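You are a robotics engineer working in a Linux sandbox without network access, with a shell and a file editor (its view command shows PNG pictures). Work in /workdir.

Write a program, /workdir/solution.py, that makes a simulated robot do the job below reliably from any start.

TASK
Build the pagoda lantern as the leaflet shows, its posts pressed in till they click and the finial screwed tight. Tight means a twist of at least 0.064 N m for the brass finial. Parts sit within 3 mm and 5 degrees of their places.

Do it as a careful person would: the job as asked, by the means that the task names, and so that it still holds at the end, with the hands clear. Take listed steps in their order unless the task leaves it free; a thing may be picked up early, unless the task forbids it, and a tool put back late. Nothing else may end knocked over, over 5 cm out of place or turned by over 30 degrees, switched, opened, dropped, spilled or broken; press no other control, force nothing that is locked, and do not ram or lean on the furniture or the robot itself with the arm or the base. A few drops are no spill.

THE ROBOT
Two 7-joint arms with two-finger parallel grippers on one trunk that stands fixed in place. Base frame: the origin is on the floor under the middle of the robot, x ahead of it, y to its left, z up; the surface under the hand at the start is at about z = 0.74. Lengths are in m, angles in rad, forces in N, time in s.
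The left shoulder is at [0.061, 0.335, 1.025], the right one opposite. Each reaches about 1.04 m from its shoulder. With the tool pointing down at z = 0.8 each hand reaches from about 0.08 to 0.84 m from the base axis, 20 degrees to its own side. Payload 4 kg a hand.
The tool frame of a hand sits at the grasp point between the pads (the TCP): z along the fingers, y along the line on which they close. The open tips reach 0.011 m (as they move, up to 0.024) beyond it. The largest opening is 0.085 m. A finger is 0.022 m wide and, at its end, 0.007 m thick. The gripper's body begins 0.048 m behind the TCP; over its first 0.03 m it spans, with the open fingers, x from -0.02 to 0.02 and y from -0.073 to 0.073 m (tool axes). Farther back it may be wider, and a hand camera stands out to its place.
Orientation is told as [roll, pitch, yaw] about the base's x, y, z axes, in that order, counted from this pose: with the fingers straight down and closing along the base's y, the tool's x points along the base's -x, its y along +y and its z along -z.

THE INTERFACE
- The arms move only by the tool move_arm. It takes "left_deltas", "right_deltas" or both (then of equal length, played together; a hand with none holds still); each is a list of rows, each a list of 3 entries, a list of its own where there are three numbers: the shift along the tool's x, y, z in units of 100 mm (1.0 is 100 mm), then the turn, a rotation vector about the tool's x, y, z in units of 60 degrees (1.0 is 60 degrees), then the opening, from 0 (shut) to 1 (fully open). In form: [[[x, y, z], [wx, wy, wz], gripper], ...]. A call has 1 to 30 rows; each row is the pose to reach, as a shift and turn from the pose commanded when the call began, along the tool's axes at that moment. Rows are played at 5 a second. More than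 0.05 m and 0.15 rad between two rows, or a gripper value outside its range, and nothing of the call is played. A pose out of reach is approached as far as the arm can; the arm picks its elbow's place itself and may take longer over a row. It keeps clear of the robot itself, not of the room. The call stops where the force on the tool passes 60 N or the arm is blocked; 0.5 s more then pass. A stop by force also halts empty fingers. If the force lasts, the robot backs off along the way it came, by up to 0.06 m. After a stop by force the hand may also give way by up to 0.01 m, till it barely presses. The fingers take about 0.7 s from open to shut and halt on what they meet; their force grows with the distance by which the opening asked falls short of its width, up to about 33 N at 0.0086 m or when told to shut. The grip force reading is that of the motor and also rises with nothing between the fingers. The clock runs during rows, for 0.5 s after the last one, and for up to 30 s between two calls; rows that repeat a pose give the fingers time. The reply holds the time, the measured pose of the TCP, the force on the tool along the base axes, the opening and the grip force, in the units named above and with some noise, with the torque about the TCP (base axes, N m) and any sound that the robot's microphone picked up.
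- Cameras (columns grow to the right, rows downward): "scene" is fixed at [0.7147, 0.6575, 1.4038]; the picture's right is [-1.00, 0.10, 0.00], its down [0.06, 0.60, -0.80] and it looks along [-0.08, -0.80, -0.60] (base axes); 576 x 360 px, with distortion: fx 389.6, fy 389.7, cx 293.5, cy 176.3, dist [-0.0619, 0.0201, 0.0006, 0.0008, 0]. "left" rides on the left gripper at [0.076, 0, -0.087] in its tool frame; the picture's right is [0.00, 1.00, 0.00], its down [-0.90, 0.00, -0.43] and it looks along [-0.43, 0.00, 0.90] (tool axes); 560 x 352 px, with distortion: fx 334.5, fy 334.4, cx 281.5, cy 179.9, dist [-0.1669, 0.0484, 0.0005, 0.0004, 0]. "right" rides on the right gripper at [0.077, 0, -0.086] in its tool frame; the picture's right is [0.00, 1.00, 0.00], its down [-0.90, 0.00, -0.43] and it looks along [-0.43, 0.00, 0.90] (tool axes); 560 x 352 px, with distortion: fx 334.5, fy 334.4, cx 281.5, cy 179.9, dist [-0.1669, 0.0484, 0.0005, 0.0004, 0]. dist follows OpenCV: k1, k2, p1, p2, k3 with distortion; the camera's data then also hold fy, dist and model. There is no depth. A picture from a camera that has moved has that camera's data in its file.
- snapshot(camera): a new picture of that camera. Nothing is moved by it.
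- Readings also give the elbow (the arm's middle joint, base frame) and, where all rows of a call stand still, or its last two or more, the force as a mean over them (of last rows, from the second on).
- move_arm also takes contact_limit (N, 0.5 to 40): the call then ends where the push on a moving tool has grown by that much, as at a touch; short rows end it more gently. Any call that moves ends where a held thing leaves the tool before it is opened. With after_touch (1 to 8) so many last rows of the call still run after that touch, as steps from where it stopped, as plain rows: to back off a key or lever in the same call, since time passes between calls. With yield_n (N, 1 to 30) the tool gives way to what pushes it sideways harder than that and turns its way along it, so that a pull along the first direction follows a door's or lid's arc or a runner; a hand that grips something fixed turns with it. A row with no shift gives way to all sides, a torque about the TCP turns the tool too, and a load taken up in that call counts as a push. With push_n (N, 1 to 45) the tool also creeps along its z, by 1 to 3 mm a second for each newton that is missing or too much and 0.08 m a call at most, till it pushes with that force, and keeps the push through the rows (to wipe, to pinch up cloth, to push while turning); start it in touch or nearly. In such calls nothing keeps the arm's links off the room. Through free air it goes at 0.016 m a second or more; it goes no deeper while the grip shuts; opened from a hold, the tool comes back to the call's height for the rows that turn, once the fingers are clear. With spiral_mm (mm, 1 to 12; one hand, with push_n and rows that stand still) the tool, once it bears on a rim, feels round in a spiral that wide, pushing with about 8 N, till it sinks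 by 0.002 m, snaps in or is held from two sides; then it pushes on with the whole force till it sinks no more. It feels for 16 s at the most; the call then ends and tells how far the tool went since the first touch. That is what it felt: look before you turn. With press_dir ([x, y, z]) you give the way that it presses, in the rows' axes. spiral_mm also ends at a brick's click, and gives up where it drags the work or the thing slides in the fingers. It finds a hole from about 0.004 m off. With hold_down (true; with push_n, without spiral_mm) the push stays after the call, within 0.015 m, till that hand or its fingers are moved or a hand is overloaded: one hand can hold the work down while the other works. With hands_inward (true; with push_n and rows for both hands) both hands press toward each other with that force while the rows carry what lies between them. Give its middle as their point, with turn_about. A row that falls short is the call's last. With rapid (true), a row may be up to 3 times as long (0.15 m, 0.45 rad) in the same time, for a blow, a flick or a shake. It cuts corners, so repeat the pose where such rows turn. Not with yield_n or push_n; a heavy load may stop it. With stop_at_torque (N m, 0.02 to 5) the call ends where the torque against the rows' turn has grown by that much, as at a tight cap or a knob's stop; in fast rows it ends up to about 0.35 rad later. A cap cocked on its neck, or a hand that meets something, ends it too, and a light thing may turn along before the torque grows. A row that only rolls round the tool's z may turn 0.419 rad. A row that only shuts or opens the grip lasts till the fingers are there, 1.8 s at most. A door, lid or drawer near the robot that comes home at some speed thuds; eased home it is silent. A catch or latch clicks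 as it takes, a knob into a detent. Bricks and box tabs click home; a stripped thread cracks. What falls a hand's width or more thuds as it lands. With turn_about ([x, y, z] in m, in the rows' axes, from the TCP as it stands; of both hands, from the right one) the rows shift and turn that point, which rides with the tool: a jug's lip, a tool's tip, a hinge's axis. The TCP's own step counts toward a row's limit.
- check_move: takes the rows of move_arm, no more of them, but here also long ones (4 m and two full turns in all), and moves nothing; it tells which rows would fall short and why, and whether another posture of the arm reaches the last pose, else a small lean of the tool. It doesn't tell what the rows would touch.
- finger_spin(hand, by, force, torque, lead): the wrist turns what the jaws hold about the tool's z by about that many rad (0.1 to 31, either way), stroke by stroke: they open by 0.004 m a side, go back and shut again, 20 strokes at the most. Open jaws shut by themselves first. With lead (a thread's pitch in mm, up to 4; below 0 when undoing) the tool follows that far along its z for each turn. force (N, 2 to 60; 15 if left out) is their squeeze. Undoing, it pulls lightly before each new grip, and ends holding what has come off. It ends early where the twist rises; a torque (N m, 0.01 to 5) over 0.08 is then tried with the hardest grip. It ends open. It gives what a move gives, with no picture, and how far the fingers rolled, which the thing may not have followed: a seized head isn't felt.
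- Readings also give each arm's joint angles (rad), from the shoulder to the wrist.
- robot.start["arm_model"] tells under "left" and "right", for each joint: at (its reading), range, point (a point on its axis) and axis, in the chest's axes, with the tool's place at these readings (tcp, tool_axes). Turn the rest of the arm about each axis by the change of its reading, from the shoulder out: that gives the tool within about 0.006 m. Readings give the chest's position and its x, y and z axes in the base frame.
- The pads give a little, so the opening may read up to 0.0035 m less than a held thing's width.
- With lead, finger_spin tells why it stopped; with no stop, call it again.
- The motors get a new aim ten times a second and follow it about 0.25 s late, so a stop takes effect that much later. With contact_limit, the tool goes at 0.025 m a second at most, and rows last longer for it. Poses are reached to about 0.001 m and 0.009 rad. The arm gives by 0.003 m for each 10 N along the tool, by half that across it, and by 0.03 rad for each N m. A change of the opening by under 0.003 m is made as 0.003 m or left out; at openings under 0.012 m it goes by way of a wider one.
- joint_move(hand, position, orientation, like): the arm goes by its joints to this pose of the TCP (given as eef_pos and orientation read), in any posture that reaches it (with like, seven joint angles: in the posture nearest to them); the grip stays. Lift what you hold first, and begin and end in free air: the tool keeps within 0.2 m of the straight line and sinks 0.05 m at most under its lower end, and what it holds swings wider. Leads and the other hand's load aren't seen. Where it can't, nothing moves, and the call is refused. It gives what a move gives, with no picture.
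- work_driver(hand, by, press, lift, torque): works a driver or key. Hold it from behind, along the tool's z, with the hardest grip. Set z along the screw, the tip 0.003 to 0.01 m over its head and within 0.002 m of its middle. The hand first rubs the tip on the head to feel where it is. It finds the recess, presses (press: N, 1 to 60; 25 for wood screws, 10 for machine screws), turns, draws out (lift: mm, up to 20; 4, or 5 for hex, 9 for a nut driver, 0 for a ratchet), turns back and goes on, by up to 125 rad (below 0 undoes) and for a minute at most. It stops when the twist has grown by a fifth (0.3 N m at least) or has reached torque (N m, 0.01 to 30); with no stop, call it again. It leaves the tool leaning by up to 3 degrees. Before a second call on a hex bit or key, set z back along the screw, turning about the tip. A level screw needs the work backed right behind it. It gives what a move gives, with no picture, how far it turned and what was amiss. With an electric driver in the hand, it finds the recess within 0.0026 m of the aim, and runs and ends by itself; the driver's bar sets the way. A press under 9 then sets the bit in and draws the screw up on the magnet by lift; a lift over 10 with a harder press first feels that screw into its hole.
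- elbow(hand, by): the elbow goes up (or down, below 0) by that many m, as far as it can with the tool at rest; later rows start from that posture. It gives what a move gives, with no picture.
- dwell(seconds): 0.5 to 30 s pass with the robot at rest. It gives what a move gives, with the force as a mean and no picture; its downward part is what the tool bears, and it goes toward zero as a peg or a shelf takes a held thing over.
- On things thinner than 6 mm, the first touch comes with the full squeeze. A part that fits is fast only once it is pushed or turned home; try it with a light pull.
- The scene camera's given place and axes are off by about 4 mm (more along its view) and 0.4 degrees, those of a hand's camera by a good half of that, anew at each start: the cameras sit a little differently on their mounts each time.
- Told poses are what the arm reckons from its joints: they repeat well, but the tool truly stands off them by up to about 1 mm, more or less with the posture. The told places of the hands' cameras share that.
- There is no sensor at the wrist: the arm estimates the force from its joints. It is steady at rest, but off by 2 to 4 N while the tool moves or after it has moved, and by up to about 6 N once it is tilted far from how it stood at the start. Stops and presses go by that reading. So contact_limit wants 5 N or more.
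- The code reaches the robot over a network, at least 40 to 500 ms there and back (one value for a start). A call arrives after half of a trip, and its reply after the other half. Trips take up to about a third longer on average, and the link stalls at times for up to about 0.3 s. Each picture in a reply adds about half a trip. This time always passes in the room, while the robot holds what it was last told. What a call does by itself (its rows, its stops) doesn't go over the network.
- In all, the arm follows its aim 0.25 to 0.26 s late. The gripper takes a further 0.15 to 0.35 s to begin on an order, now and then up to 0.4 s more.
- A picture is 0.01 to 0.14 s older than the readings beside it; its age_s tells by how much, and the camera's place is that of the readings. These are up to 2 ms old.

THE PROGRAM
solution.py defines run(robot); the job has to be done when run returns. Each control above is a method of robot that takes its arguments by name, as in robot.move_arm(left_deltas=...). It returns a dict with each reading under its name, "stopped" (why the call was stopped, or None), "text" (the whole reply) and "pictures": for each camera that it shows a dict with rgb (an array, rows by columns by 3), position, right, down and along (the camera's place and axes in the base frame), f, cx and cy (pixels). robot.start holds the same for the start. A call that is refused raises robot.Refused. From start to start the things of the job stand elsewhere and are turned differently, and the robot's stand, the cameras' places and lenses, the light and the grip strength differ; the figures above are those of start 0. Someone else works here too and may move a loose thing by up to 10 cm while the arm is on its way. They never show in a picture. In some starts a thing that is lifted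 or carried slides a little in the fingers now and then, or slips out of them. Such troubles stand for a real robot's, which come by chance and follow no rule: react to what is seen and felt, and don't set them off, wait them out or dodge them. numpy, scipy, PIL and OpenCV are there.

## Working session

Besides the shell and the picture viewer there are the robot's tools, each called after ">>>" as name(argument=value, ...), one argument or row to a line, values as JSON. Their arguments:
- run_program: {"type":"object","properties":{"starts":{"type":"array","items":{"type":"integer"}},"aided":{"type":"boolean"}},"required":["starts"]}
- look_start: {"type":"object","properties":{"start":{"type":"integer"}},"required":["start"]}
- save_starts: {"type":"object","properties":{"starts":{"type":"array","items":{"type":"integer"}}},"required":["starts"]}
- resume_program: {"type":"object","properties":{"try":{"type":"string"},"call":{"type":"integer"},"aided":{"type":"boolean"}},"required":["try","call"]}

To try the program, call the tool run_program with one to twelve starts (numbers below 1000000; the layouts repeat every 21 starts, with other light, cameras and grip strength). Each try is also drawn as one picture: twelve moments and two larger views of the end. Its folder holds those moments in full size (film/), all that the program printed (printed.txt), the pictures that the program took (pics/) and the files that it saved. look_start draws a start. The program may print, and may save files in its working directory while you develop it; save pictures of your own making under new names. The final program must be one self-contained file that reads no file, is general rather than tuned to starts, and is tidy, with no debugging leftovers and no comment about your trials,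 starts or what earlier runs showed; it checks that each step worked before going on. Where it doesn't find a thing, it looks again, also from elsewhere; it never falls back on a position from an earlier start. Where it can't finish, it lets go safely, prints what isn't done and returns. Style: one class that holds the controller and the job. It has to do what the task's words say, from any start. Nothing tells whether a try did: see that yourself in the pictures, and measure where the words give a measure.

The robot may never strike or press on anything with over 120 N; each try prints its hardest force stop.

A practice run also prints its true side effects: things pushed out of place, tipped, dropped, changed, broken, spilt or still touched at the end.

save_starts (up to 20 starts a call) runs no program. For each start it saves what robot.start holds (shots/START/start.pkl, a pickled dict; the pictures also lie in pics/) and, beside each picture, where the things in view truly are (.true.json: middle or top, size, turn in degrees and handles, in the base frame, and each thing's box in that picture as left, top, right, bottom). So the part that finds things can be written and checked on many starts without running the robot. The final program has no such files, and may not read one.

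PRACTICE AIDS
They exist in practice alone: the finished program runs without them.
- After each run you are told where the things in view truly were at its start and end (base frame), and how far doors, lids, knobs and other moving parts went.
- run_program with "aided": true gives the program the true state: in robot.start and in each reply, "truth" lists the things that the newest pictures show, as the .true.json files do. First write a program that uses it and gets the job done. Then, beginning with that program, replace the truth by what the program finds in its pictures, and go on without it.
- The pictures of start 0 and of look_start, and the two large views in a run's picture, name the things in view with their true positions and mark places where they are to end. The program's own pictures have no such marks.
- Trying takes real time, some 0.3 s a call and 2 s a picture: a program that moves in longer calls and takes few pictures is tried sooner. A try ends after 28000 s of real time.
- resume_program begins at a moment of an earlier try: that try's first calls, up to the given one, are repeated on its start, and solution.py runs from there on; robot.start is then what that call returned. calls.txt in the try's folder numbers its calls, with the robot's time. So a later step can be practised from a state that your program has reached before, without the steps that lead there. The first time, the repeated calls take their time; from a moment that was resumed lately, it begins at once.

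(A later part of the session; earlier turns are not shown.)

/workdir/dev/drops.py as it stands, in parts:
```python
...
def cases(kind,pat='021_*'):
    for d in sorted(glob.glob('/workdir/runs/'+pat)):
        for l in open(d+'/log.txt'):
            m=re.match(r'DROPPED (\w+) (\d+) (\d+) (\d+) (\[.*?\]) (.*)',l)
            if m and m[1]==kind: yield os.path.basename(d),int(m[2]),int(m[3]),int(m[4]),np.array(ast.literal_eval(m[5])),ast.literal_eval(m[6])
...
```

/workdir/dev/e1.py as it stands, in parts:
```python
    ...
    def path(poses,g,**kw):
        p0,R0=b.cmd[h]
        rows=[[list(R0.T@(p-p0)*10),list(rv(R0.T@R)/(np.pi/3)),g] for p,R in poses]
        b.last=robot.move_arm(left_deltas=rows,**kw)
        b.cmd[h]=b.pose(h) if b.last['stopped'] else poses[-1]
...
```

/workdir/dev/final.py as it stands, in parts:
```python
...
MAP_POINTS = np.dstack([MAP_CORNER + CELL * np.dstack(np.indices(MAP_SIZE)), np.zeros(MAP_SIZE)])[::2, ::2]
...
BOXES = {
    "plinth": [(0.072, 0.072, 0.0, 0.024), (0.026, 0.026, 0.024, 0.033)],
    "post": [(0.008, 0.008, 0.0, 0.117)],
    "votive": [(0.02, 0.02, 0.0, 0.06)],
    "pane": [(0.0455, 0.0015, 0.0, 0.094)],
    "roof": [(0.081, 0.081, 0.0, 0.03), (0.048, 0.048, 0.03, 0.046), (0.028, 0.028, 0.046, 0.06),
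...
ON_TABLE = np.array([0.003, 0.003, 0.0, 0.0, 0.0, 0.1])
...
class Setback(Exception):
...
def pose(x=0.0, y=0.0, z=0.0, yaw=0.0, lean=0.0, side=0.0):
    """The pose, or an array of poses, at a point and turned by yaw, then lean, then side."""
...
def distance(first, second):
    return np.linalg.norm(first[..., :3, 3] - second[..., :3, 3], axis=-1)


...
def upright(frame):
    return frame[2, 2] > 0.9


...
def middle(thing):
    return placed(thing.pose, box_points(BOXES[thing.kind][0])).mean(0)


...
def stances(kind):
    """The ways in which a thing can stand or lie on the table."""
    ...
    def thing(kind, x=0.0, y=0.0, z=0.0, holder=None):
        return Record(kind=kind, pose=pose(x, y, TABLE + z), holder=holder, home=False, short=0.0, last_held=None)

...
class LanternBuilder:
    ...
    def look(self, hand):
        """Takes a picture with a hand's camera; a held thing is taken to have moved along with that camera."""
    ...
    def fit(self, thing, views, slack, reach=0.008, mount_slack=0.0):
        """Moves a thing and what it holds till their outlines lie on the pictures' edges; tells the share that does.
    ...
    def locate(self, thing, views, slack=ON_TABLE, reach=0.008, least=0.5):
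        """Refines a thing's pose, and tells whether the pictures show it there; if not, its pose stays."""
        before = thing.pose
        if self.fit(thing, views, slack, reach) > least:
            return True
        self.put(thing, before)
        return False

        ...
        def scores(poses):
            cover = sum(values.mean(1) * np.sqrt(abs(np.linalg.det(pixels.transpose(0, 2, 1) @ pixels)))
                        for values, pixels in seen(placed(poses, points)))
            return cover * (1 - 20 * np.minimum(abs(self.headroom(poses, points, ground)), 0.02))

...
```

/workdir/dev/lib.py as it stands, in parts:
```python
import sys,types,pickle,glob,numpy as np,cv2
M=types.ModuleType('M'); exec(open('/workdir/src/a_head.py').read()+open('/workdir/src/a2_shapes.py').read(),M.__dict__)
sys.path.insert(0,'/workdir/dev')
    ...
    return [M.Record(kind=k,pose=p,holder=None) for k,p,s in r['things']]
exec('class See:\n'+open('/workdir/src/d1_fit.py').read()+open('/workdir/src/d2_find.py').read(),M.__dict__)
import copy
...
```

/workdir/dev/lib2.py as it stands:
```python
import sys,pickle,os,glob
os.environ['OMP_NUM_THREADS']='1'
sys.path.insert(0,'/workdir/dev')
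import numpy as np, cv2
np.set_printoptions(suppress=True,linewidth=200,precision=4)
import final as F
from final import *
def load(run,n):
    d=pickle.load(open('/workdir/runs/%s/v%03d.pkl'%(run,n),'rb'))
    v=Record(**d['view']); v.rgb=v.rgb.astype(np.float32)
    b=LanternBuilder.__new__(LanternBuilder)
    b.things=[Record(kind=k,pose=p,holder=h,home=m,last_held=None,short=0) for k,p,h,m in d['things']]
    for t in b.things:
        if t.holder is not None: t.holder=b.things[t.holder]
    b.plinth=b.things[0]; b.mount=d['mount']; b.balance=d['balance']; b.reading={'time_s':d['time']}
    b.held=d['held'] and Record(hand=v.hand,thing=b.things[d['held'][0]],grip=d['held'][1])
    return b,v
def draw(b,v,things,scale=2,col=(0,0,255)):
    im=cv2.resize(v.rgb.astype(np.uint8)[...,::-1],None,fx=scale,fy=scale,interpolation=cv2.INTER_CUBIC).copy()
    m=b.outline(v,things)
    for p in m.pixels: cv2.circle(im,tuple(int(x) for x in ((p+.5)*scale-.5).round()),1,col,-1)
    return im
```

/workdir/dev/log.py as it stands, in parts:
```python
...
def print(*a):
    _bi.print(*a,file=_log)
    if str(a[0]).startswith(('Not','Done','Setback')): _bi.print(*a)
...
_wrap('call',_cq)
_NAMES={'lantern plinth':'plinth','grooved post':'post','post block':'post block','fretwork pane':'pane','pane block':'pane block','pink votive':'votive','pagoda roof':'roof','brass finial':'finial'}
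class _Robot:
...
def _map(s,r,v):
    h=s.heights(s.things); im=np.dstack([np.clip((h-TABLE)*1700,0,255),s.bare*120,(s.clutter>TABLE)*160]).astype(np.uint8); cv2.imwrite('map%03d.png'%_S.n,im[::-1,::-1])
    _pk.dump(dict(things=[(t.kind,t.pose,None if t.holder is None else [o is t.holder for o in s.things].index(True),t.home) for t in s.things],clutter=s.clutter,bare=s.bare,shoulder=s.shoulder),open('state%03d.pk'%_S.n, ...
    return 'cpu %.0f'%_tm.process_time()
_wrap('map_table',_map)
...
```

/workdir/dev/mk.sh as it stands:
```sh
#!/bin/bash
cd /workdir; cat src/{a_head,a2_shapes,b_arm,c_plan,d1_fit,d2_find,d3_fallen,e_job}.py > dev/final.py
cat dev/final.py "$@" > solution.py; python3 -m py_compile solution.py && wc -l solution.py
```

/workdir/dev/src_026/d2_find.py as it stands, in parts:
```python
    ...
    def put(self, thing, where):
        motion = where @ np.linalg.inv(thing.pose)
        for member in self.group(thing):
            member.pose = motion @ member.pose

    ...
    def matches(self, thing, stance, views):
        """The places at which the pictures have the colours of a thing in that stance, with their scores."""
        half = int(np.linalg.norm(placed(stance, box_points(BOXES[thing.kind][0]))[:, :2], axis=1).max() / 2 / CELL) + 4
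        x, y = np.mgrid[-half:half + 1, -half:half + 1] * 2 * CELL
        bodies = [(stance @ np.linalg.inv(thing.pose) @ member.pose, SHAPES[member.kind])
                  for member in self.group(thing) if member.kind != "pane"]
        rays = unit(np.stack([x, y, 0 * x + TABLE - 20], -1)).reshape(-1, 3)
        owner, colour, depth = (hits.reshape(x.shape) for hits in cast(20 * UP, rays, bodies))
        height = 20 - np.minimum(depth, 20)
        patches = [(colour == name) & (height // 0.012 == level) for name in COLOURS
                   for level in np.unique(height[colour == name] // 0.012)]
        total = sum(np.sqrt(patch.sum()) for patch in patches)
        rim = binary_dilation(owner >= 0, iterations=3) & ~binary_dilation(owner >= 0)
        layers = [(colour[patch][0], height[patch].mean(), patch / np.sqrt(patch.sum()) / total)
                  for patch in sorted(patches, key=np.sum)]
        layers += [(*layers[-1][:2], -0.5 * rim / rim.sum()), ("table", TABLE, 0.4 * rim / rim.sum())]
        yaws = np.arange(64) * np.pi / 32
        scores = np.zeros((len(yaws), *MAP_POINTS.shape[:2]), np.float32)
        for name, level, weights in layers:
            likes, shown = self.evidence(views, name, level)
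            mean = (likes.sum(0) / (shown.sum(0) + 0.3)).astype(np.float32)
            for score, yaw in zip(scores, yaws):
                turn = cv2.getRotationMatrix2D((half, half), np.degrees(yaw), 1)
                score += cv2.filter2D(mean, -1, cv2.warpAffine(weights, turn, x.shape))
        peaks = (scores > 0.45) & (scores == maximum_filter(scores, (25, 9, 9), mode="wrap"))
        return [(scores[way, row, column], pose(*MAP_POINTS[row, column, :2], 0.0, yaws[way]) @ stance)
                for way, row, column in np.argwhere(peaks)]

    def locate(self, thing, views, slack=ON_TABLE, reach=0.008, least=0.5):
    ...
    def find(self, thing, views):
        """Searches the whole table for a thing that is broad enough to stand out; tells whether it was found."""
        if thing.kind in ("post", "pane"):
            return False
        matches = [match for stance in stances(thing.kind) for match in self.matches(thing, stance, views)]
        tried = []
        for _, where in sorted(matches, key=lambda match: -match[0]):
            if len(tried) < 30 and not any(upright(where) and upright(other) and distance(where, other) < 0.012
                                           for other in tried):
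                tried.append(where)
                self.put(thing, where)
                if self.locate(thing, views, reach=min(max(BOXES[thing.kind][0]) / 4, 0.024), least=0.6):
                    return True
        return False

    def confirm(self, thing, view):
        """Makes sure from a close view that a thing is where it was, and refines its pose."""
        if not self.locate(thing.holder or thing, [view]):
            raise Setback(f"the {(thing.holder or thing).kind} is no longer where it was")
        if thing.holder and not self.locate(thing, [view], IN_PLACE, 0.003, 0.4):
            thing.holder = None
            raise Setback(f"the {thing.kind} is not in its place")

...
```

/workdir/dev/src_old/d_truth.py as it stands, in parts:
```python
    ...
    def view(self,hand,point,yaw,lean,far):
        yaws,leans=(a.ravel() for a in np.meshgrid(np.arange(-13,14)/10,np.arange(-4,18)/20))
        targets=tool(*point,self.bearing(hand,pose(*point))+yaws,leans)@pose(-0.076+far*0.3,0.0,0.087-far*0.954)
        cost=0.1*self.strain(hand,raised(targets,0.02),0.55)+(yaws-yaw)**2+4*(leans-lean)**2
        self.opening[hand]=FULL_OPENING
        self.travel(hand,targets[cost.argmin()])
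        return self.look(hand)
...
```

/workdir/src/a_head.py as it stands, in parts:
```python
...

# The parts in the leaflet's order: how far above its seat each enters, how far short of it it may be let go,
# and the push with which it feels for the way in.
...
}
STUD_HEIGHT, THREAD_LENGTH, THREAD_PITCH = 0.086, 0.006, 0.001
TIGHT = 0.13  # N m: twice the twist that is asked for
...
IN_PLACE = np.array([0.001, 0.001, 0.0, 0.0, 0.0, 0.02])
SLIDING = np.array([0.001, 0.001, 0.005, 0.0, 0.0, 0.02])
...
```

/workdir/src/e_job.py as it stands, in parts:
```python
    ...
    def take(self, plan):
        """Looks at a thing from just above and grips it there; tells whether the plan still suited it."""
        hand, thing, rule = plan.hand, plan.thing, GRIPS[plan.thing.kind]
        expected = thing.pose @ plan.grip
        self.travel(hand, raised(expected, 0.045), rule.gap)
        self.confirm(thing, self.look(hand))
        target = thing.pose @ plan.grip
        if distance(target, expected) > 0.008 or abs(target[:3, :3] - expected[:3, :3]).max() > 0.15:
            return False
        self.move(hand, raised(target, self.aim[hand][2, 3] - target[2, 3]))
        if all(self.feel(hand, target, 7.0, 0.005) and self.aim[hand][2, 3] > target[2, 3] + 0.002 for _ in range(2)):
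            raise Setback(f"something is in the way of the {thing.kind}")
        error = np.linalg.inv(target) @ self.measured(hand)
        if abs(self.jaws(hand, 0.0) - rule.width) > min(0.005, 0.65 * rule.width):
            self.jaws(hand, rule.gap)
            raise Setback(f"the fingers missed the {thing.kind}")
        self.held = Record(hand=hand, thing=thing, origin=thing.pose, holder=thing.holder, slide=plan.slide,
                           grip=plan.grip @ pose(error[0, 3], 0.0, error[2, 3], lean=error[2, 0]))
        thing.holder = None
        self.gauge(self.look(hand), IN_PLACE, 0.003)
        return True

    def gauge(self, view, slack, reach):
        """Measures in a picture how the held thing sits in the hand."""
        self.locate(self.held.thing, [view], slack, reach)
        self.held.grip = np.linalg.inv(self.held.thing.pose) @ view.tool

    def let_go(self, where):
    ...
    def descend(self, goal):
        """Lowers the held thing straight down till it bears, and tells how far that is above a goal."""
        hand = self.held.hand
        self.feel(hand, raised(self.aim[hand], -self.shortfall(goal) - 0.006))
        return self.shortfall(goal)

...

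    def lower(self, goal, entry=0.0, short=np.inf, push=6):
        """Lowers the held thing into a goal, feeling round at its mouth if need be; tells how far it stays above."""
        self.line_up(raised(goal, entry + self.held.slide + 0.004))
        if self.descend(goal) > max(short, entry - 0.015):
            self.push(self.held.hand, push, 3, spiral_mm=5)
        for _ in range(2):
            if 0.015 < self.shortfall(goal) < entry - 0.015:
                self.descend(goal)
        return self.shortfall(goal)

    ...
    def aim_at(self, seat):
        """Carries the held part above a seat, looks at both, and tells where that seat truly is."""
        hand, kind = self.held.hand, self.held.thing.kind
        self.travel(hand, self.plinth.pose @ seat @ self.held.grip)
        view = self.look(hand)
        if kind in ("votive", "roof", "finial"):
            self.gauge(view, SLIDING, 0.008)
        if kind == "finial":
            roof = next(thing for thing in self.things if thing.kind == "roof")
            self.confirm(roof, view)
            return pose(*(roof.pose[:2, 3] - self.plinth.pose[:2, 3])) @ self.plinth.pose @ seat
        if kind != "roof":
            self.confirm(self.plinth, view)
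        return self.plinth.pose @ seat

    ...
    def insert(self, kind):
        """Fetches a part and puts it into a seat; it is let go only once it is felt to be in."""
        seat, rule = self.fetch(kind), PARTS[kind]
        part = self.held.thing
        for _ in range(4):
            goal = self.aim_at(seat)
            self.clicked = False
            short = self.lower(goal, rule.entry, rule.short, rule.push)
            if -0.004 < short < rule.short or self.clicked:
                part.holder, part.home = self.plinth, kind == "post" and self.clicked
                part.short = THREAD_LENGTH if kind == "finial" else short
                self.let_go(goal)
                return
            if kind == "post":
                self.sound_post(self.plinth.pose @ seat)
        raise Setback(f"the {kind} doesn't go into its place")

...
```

```bash
cd /workdir; python3 - <<'E'
import re
p='src/d2_find.py'; s=open(p).read()
old='''        return [(scores[way, row, column], pose(*MAP_POINTS[row, column, :2], 0.0, yaws[way]) @ stance)
                for way, row, column in np.argwhere(peaks)]
'''
new='''        return [(scores[way, row, column], pose(*MAP_POINTS[row, column, :2], 0.0, yaws[way] + turn) @ stance)
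                for way, row, column in np.argwhere(peaks) for turn in ([0.0] if upright(stance) else [0.0, -0.5, 0.5])]
'''
assert old in s; s=s.replace(old,new)
s=s.replace("if len(tried) < 30 and","if len(tried) < 60 and")
open(p,'w').write(s)
E
dev/mk.sh dev/log.py
cat > dev/t_find2.py <<'E'
from lib2 import *
import time
def go(run,kind,name):
    b,_=load(run,17)
    views=[load(run,n)[1] for n in range(1,9)]
    t=[t for t in b.things if t.kind==kind][0]
    tr=[x for v in views for x in v.truth if x['name']==name]
    if not tr: return
    tr=tr[0]
    ms=[m for st in stances(kind) for m in b.matches(t,st,views)]
    tried=[];res=[]; t0=time.process_time()
    for s,w in sorted(ms,key=lambda m:-m[0]):
        if len(tried)<60 and not any(upright(w) and upright(o) and distance(w,o)<0.012 for o in tried):
            tried.append(w); b.put(t,w); q=b.fit(t,views,ON_TABLE,0.01)
            res.append((q,np.linalg.norm(middle(t)-tr['centre']),upright(w)==(tr['tilt']<30)))
    first=next((i for i,r in enumerate(res) if r[0]>0.6),None)
    good=[r[0] for r in res if r[1]<0.003 and r[2]]; bad=[r[0] for r in res if not (r[1]<0.003 and r[2])]
    print(run,kind,'n',len(res),'first',first,first is not None and '%.2f %.1f'%(res[first][0],res[first][1]*1e3),'best good %.2f bad %.2f'%(max(good,default=0),max(bad,default=0)),'cpu %.0f'%(time.process_time()-t0),flush=True)
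for run in sys.argv[1:]:
    go(os.path.basename(run),'finial','brass finial')
E
(python3 dev/t_find2.py runs/026_* runs/025_* > /tmp/a.txt 2>&1 & python3 dev/t_find2.py runs/023_* runs/020_* > /tmp/b.txt 2>&1; wait); cat /tmp/a.txt /tmp/b.txt
```

```text
1472 solution.py
026_start54 finial n 60 first 6 0.90 1.7 best good 0.90 bad 0.50 cpu 8
026_start55 finial n 38 first 3 0.95 0.7 best good 0.95 bad 0.50 cpu 6
026_start56 finial n 60 first 9 0.98 0.7 best good 0.98 bad 0.45 cpu 10
026_start57 finial n 60 first 3 0.87 0.7 best good 0.87 bad 0.45 cpu 10
026_start58 finial n 36 first 3 0.93 1.4 best good 0.94 bad 0.45 cpu 6
026_start59 finial n 38 first 3 0.95 1.1 best good 0.95 bad 0.51 cpu 7
026_start60 finial n 35 first 3 0.79 1.4 best good 0.79 bad 0.47 cpu 6
026_start61 finial n 60 first 10 0.83 1.1 best good 0.84 bad 0.54 cpu 10
026_start63 finial n 45 first 3 0.94 1.2 best good 0.94 bad 0.53 cpu 5
026_start64 finial n 56 first 6 0.94 1.0 best good 0.94 bad 0.42 cpu 8
026_start65 finial n 39 first 3 0.95 1.3 best good 0.95 bad 0.47 cpu 5
026_start66 finial n 52 first 6 0.94 1.3 best good 0.94 bad 0.50 cpu 8
025_start43 finial n 59 first 6 0.80 0.8 best good 0.80 bad 0.45 cpu 9
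025_start45 finial n 53 first 6 0.91 0.7 best good 0.92 bad 0.45 cpu 8
025_start46 finial n 60 first 6 0.87 0.8 best good 0.87 bad 0.51 cpu 10
025_start48 finial n 60 first 10 0.85 1.5 best good 0.86 bad 0.46 cpu 9
025_start49 finial n 60 first 3 0.96 1.1 best good 0.96 bad 0.53 cpu 9
025_start50 finial n 39 first 3 0.84 0.9 best good 0.84 bad 0.47 cpu 6
025_start51 finial n 60 first 3 0.95 1.0 best good 0.95 bad 0.49 cpu 11
025_start52 finial n 45 first 3 0.76 1.0 best good 0.77 bad 0.42 cpu 7
025_start53 finial n 58 first 7 0.89 0.8 best good 0.89 bad 0.51 cpu 7
023_start14 finial n 60 first 9 0.72 1.3 best good 0.87 bad 0.46 cpu 9
023_start15 finial n 60 first 6 0.90 0.7 best good 0.90 bad 0.52 cpu 10
023_start16 finial n 35 first 3 0.92 0.9 best good 0.92 bad 0.48 cpu 6
023_start17 finial n 42 first 0 0.93 0.9 best good 0.93 bad 0.47 cpu 7
023_start18 finial n 35 first 3 0.96 0.8 best good 0.96 bad 0.47 cpu 6
023_start19 finial n 60 first 0 0.90 1.1 best good 0.90 bad 0.58 cpu 11
023_start35 finial n 60 first 9 0.93 1.1 best good 0.94 bad 0.51 cpu 11
023_start36 finial n 60 first 9 0.92 1.6 best good 0.92 bad 0.53 cpu 12
023_start37 finial n 36 first 3 0.91 1.0 best good 0.91 bad 0.46 cpu 6
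023_start38 finial n 40 first 0 0.88 1.2 best good 0.89 bad 0.43 cpu 6
023_start39 finial n 35 first 3 0.78 1.7 best good 0.78 bad 0.45 cpu 5
023_start40 finial n 60 first 3 0.90 0.9 best good 0.90 bad 0.59 cpu 8
020_start1 finial n 53 first 6 0.96 0.9 best good 0.96 bad 0.54 cpu 8
020_start10 finial n 36 first 3 0.90 1.2 best good 0.90 bad 0.36 cpu 7
020_start11 finial n 60 first 7 0.96 0.9 best good 0.96 bad 0.50 cpu 7
020_start12 finial n 60 first 3 0.80 1.3 best good 0.80 bad 0.53 cpu 8
020_start13 finial n 35 first 3 0.91 0.9 best good 0.91 bad 0.49 cpu 5
020_start2 finial n 39 first 0 0.92 1.0 best good 0.92 bad 0.48 cpu 5
020_start3 finial n 60 first 6 0.95 1.2 best good 0.95 bad 0.50 cpu 11
020_start4 finial n 60 first 10 0.91 1.5 best good 0.91 bad 0.48 cpu 9
020_start5 finial n 60 first 17 0.80 1.3 best good 0.80 bad 0.49 cpu 7
020_start7 finial n 60 first 9 0.95 1.0 best good 0.95 bad 0.46 cpu 9
020_start8 finial n 36 first 3 0.92 0.8 best good 0.92 bad 0.47 cpu 6
020_start9 finial n 60 first 0 0.88 0.8 best good 0.88 bad 0.49 cpu 9
```

```bash
cd /workdir; python3 - <<'E'
p='src/d2_find.py'; s=open(p).read()
old=s[s.index("        tried = []\n"):s.index("    def confirm(")]
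new='''        tried, best, share = [], thing.pose, 0.0
        for _, where in sorted(matches, key=lambda match: -match[0]):
            repeated = upright(where) and any(upright(other) and distance(where, other) < 0.012 for other in tried)
            if share < 0.75 and len(tried) < 60 and not repeated:
                tried.append(where)
                self.put(thing, where)
                fitting = self.fit(thing, views, ON_TABLE, min(max(BOXES[thing.kind][0]) / 4, 0.024))
                if fitting > share:
                    best, share = thing.pose, fitting
        self.put(thing, best)
        return share > 0.6

'''
s=s.replace(old,new)
open(p,'w').write(s)
E
grep -n "least=" src/*.py; grep -h -A3 "fit v.* finial" runs/02[0356]_*/log.txt | grep -B3 "descend" | head -0
for r in runs/02[0356]_*; do awk '/fit v[0-9]+ finial/{a=$0} /fit v[0-9]+ roof/{b=$0} /descend/{d=$0} /lower finial/{ if ($0 ~ /0\.9[67][0-9],/) print FILENAME, a, "|", d }' $r/log.txt | head -1 | sed 's/runs\///; s/\/log.txt//' | cut -c1-170; done
```

```text
src/d2_find.py:51:    def locate(self, thing, views, slack=ON_TABLE, reach=0.008, least=0.5):
src/d3_fallen.py:65:            if not self.locate(thing, views, SLIDING, least=share - 0.05):
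020_start1  526.6   fit v60 finial q 0.88 d [ 0.9 -0.5  1.8] err [ 1.3 -0.7  1.3] tilt 0 |  533.6 descend short 1.3 off [ 0.2 -0.2]
020_start10  563.6   fit v60 finial q 0.79 d [ 0.9 -0.3  1.5] err [1.2 0.5 1.8] tilt 0 |  570.3 descend short 1.8 off [ 0.  -0.3]
020_start11  531.2   fit v68 finial q 0.83 d [ 0.7 -0.6  1.3] err [ 0.  -1.1  1.5] tilt 0 |  537.7 descend short 1.2 off [0.4 0.1]
020_start12  619.7   fit v78 finial q 0.87 d [-0.7 -0.4 -1.2] err [-1.4 -1.2 -0.3] tilt 0 |  623.7 descend short -0.1 off [0.1 0. ]
020_start13  620.0   fit v68 finial q 0.81 d [ 0.6 -0.6  1.4] err [-0.9 -1.1  1.2] tilt 0 |  623.6 descend short 1.4 off [ 0.1 -0.3]
020_start2  545.0   fit v60 finial q 0.66 d [-0.2  0.1 -0.1] err [0.  0.9 0.3] tilt 0 |  552.0 descend short -0.1 off [-0.7  0.3]
020_start3  641.0   fit v68 finial q 0.81 d [-0.5 -0.2 -0.5] err [-0.   0.   0.3] tilt 0 |  648.9 descend short 0.3 off [-0.3  0.3]
020_start4  599.5   fit v67 finial q 0.94 d [ 0.3 -0.   1.7] err [ 0.6 -0.7  1.6] tilt 0 |  605.8 descend short 1.8 off [ 0.9 -0.4]
020_start5  537.1   fit v60 finial q 0.89 d [-0.3  0.1 -0.1] err [-1.8  0.6 -0. ] tilt 0 |  543.8 descend short 0.2 off [-0.4 -0.2]
020_start7  566.1   fit v60 finial q 0.85 d [0.  0.  0.2] err [ 0.6 -0.5  0.1] tilt 0 |  570.1 descend short 0.9 off [0.5 0. ]
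020_start9  533.9   fit v60 finial q 0.78 d [ 0.7 -0.5  1.4] err [ 0.  -0.5  1.2] tilt 0 |  538.6 descend short 1.4 off [-0.  -0.3]
023_start14  547.8   fit v66 finial q 0.94 d [ 0.1 -0.1  0.6] err [ 0.  -1.   0.8] tilt 0 |  553.2 descend short 0.7 off [-0.3 -0.2]
023_start15  635.1   fit v58 finial q 0.82 d [-0.2 -0.3  0. ] err [-0.1 -1.   0.6] tilt 0 |  644.2 descend short 0.6 off [0.6 0.2]
023_start16  865.6   fit v93 finial q 0.87 d [-0.2  0.  -0.2] err [-0.5  1.4 -0.4] tilt 1 |  873.9 descend short -0.1 off [ 0.2 -0.2]
023_start17  557.3   fit v60 finial q 0.91 d [ 0.7 -0.6  1.1] err [1.  0.1 1.5] tilt 1 |  561.1 descend short 1.5 off [0.1 0.3]
023_start18  627.4   fit v62 finial q 0.74 d [-0.9 -0.  -1.1] err [-1.3  0.4 -0.9] tilt 0 |  631.5 descend short -0.9 off [-0.7  0.3]
023_start19  609.0   fit v65 finial q 0.91 d [ 0.6 -0.2  0.8] err [ 0.3 -0.4  1. ] tilt 0 |  614.0 descend short 1.6 off [ 0.4 -0.4]
023_start35  540.6   fit v66 finial q 0.96 d [-0.5  0.  -0.7] err [-0.4  0.5  0.1] tilt 0 |  545.3 descend short -0.0 off [ 0.2 -0.6]
023_start36  532.7   fit v58 finial q 0.90 d [-0.7  0.1 -1. ] err [-1.1  1.9 -0.8] tilt 0 |  538.9 descend short -0.5 off [-0.6  0.1]
023_start37  739.3   fit v71 finial q 0.96 d [-0.1  0.1  0.1] err [-0.9  0.1 -0.2] tilt 0 |  748.0 descend short 0.5 off [-0.1 -0.1]
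023_start38  544.1   fit v60 finial q 0.78 d [ 0.6 -0.4  1.1] err [ 0.2 -1.9  0.9] tilt 0 |  550.9 descend short 1.6 off [0.1 0. ]
023_start39  828.8   fit v90 finial q 0.87 d [0.7 0.1 1.4] err [ 0.1 -0.2  1.9] tilt 0 |  836.6 descend short 1.5 off [0.5 0.5]
023_start40  795.2   fit v85 finial q 0.82 d [-0.6 -0.1 -0.5] err [-0.9  0.4 -0.7] tilt 1 |  803.9 descend short -0.1 off [ 0.5 -0.8]
025_start50  968.5   fit v128 finial q 0.98 d [0.3 0.1 0.5] err [ 1.9 -0.3  1.5] tilt 0 |  972.0 descend short 1.8 off [ 0.3 -0. ]
026_start55  656.8   fit v72 finial q 0.87 d [-0.9  0.8 -1.5] err [ 0.   0.6 -1.4] tilt 0 |  663.5 descend short -0.4 off [-0.8 -0.2]
026_start57  507.9   fit v58 finial q 0.95 d [-0.1  0.  -0.2] err [-1.1 -0.2 -0.1] tilt 1 |  514.8 descend short -0.2 off [-0.4  0.1]
026_start58  594.8   fit v62 finial q 0.85 d [-0.9 -0.4 -1.3] err [-0.8 -0.4 -1.2] tilt 1 |  598.9 descend short -0.4 off [0.2 0.3]
026_start59  538.5   fit v60 finial q 0.78 d [ 0.  -0.1  0.5] err [-0.5 -1.3 -0.8] tilt 0 |  544.3 descend short -0.1 off [-0.2 -0.3]
026_start60  760.3   fit v98 finial q 0.89 d [0.2 0.3 0.9] err [ 2.3 -0.1  1.3] tilt 0 |  767.0 descend short 1.6 off [0.5 0.3]
026_start61  689.7   fit v67 finial q 0.91 d [-0.8  0.5 -1.2] err [-2.1  1.5 -0.9] tilt 0 |  694.1 descend short -0.6 off [-0.4  0.3]
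026_start63  606.4   fit v60 finial q 0.88 d [-0.3  0.1 -0.6] err [-1.2 -0.2  0.1] tilt 0 |  614.1 descend short 0.0 off [ 0.1 -0.1]
026_start64  517.2   fit v60 finial q 0.75 d [-0.9  0.3 -0.9] err [-1.1  0.3 -0.9] tilt 0 |  521.8 descend short -0.3 off [ 0.2 -0.5]
026_start65  602.3   fit v70 finial q 0.84 d [1.1 0.4 2.1] err [ 1.6 -0.2  1.4] tilt 1 |  606.6 descend short 2.2 off [ 0.8 -0.2]
026_start66  651.7   fit v70 finial q 0.76 d [-1.  -0.7 -1.3] err [-0.7 -0.6 -0.1] tilt 0 |  656.1 descend short -0.4 off [-0.1  0.1]
```

```bash
cd /workdir; python3 - <<'E'
p='src/a_head.py'; s=open(p).read()
old=s[s.index("# The parts in the leaflet's order"):s.index("STUD_HEIGHT, THREAD")]
new='''# The parts in the leaflet's order: how far above its seat each enters, from what height up it counts as snagged,
# the push with which it then feels for the way in, and how far short of its seat it may be let go.
PARTS = {
    "post": Record(entry=0.011, snag=0.004, push=12, short=0.004),
    "votive": Record(entry=0.009, snag=0.004, push=8, short=0.004),
    "pane": Record(entry=0.105, snag=0.09, push=6, short=0.04),
    "roof": Record(entry=0.01, snag=0.004, push=8, short=0.004),
    "finial": Record(entry=0.003, snag=0.002, push=8, short=0.006),
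}
'''
s=s.replace(old,new); open(p,'w').write(s)
p='src/e_job.py'; s=open(p).read()
def rep(a,b):
    global s
    assert s.count(a)==1,a
    s=s.replace(a,b)
rep("self.gauge(self.look(hand), IN_PLACE, 0.003)","self.gauge(self.look(hand))")
rep('''    def gauge(self, view, slack, reach):
        """Measures in a picture how the held thing sits in the hand."""
        self.locate(self.held.thing, [view], slack, reach)
        self.held.grip = np.linalg.inv(self.held.thing.pose) @ view.tool
''','''    def gauge(self, view, may_have_slid=False):
        """Measures in a picture how the held thing sits in the hand; its height changes only for a clear slide."""
        thing, before = self.held.thing, self.held.thing.pose
        if not (may_have_slid and self.locate(thing, [view], SLIDING) and before[2, 3] - thing.pose[2, 3] > 0.0022):
            thing.pose = before
            self.locate(thing, [view], IN_PLACE, 0.003)
        self.held.grip = np.linalg.inv(thing.pose) @ view.tool
''')
rep("self.gauge(view, SLIDING, 0.008)","self.gauge(view, may_have_slid=True)")
rep("def lower(self, goal, entry=0.0, short=np.inf, push=6):","def lower(self, goal, entry=0.0, snag=np.inf, push=6):")
rep("if self.descend(goal) > max(short, entry - 0.015):","if self.descend(goal) > snag:")
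rep("self.lower(goal, rule.entry, rule.short, rule.push)","self.lower(goal, rule.entry, rule.snag, rule.push)")
open(p,'w').write(s)
E
dev/mk.sh dev/log.py; python3 dev/lint.py
```

```text
1477 solution.py
unused run 1407
unused __init__ 348
unused local free_seats {'self'}
unused local matches {'score'}
no docstring: ['wrap', 'unit', 'raised', 'distance', 'yaw_of', 'upright', 'middle', 'run', 'thing', '__init__', 'measured', 'bearing', 'nearest_hand', 'move', 'rest_pose', 'rest', 'camera', 'group', 'put', 'views_round', 'shortfall', 'active_hand', 'undone', 'spread', 'usable', 'seen', 'scores', 'grip', 'least_lean', 'turn', 'errors']
```

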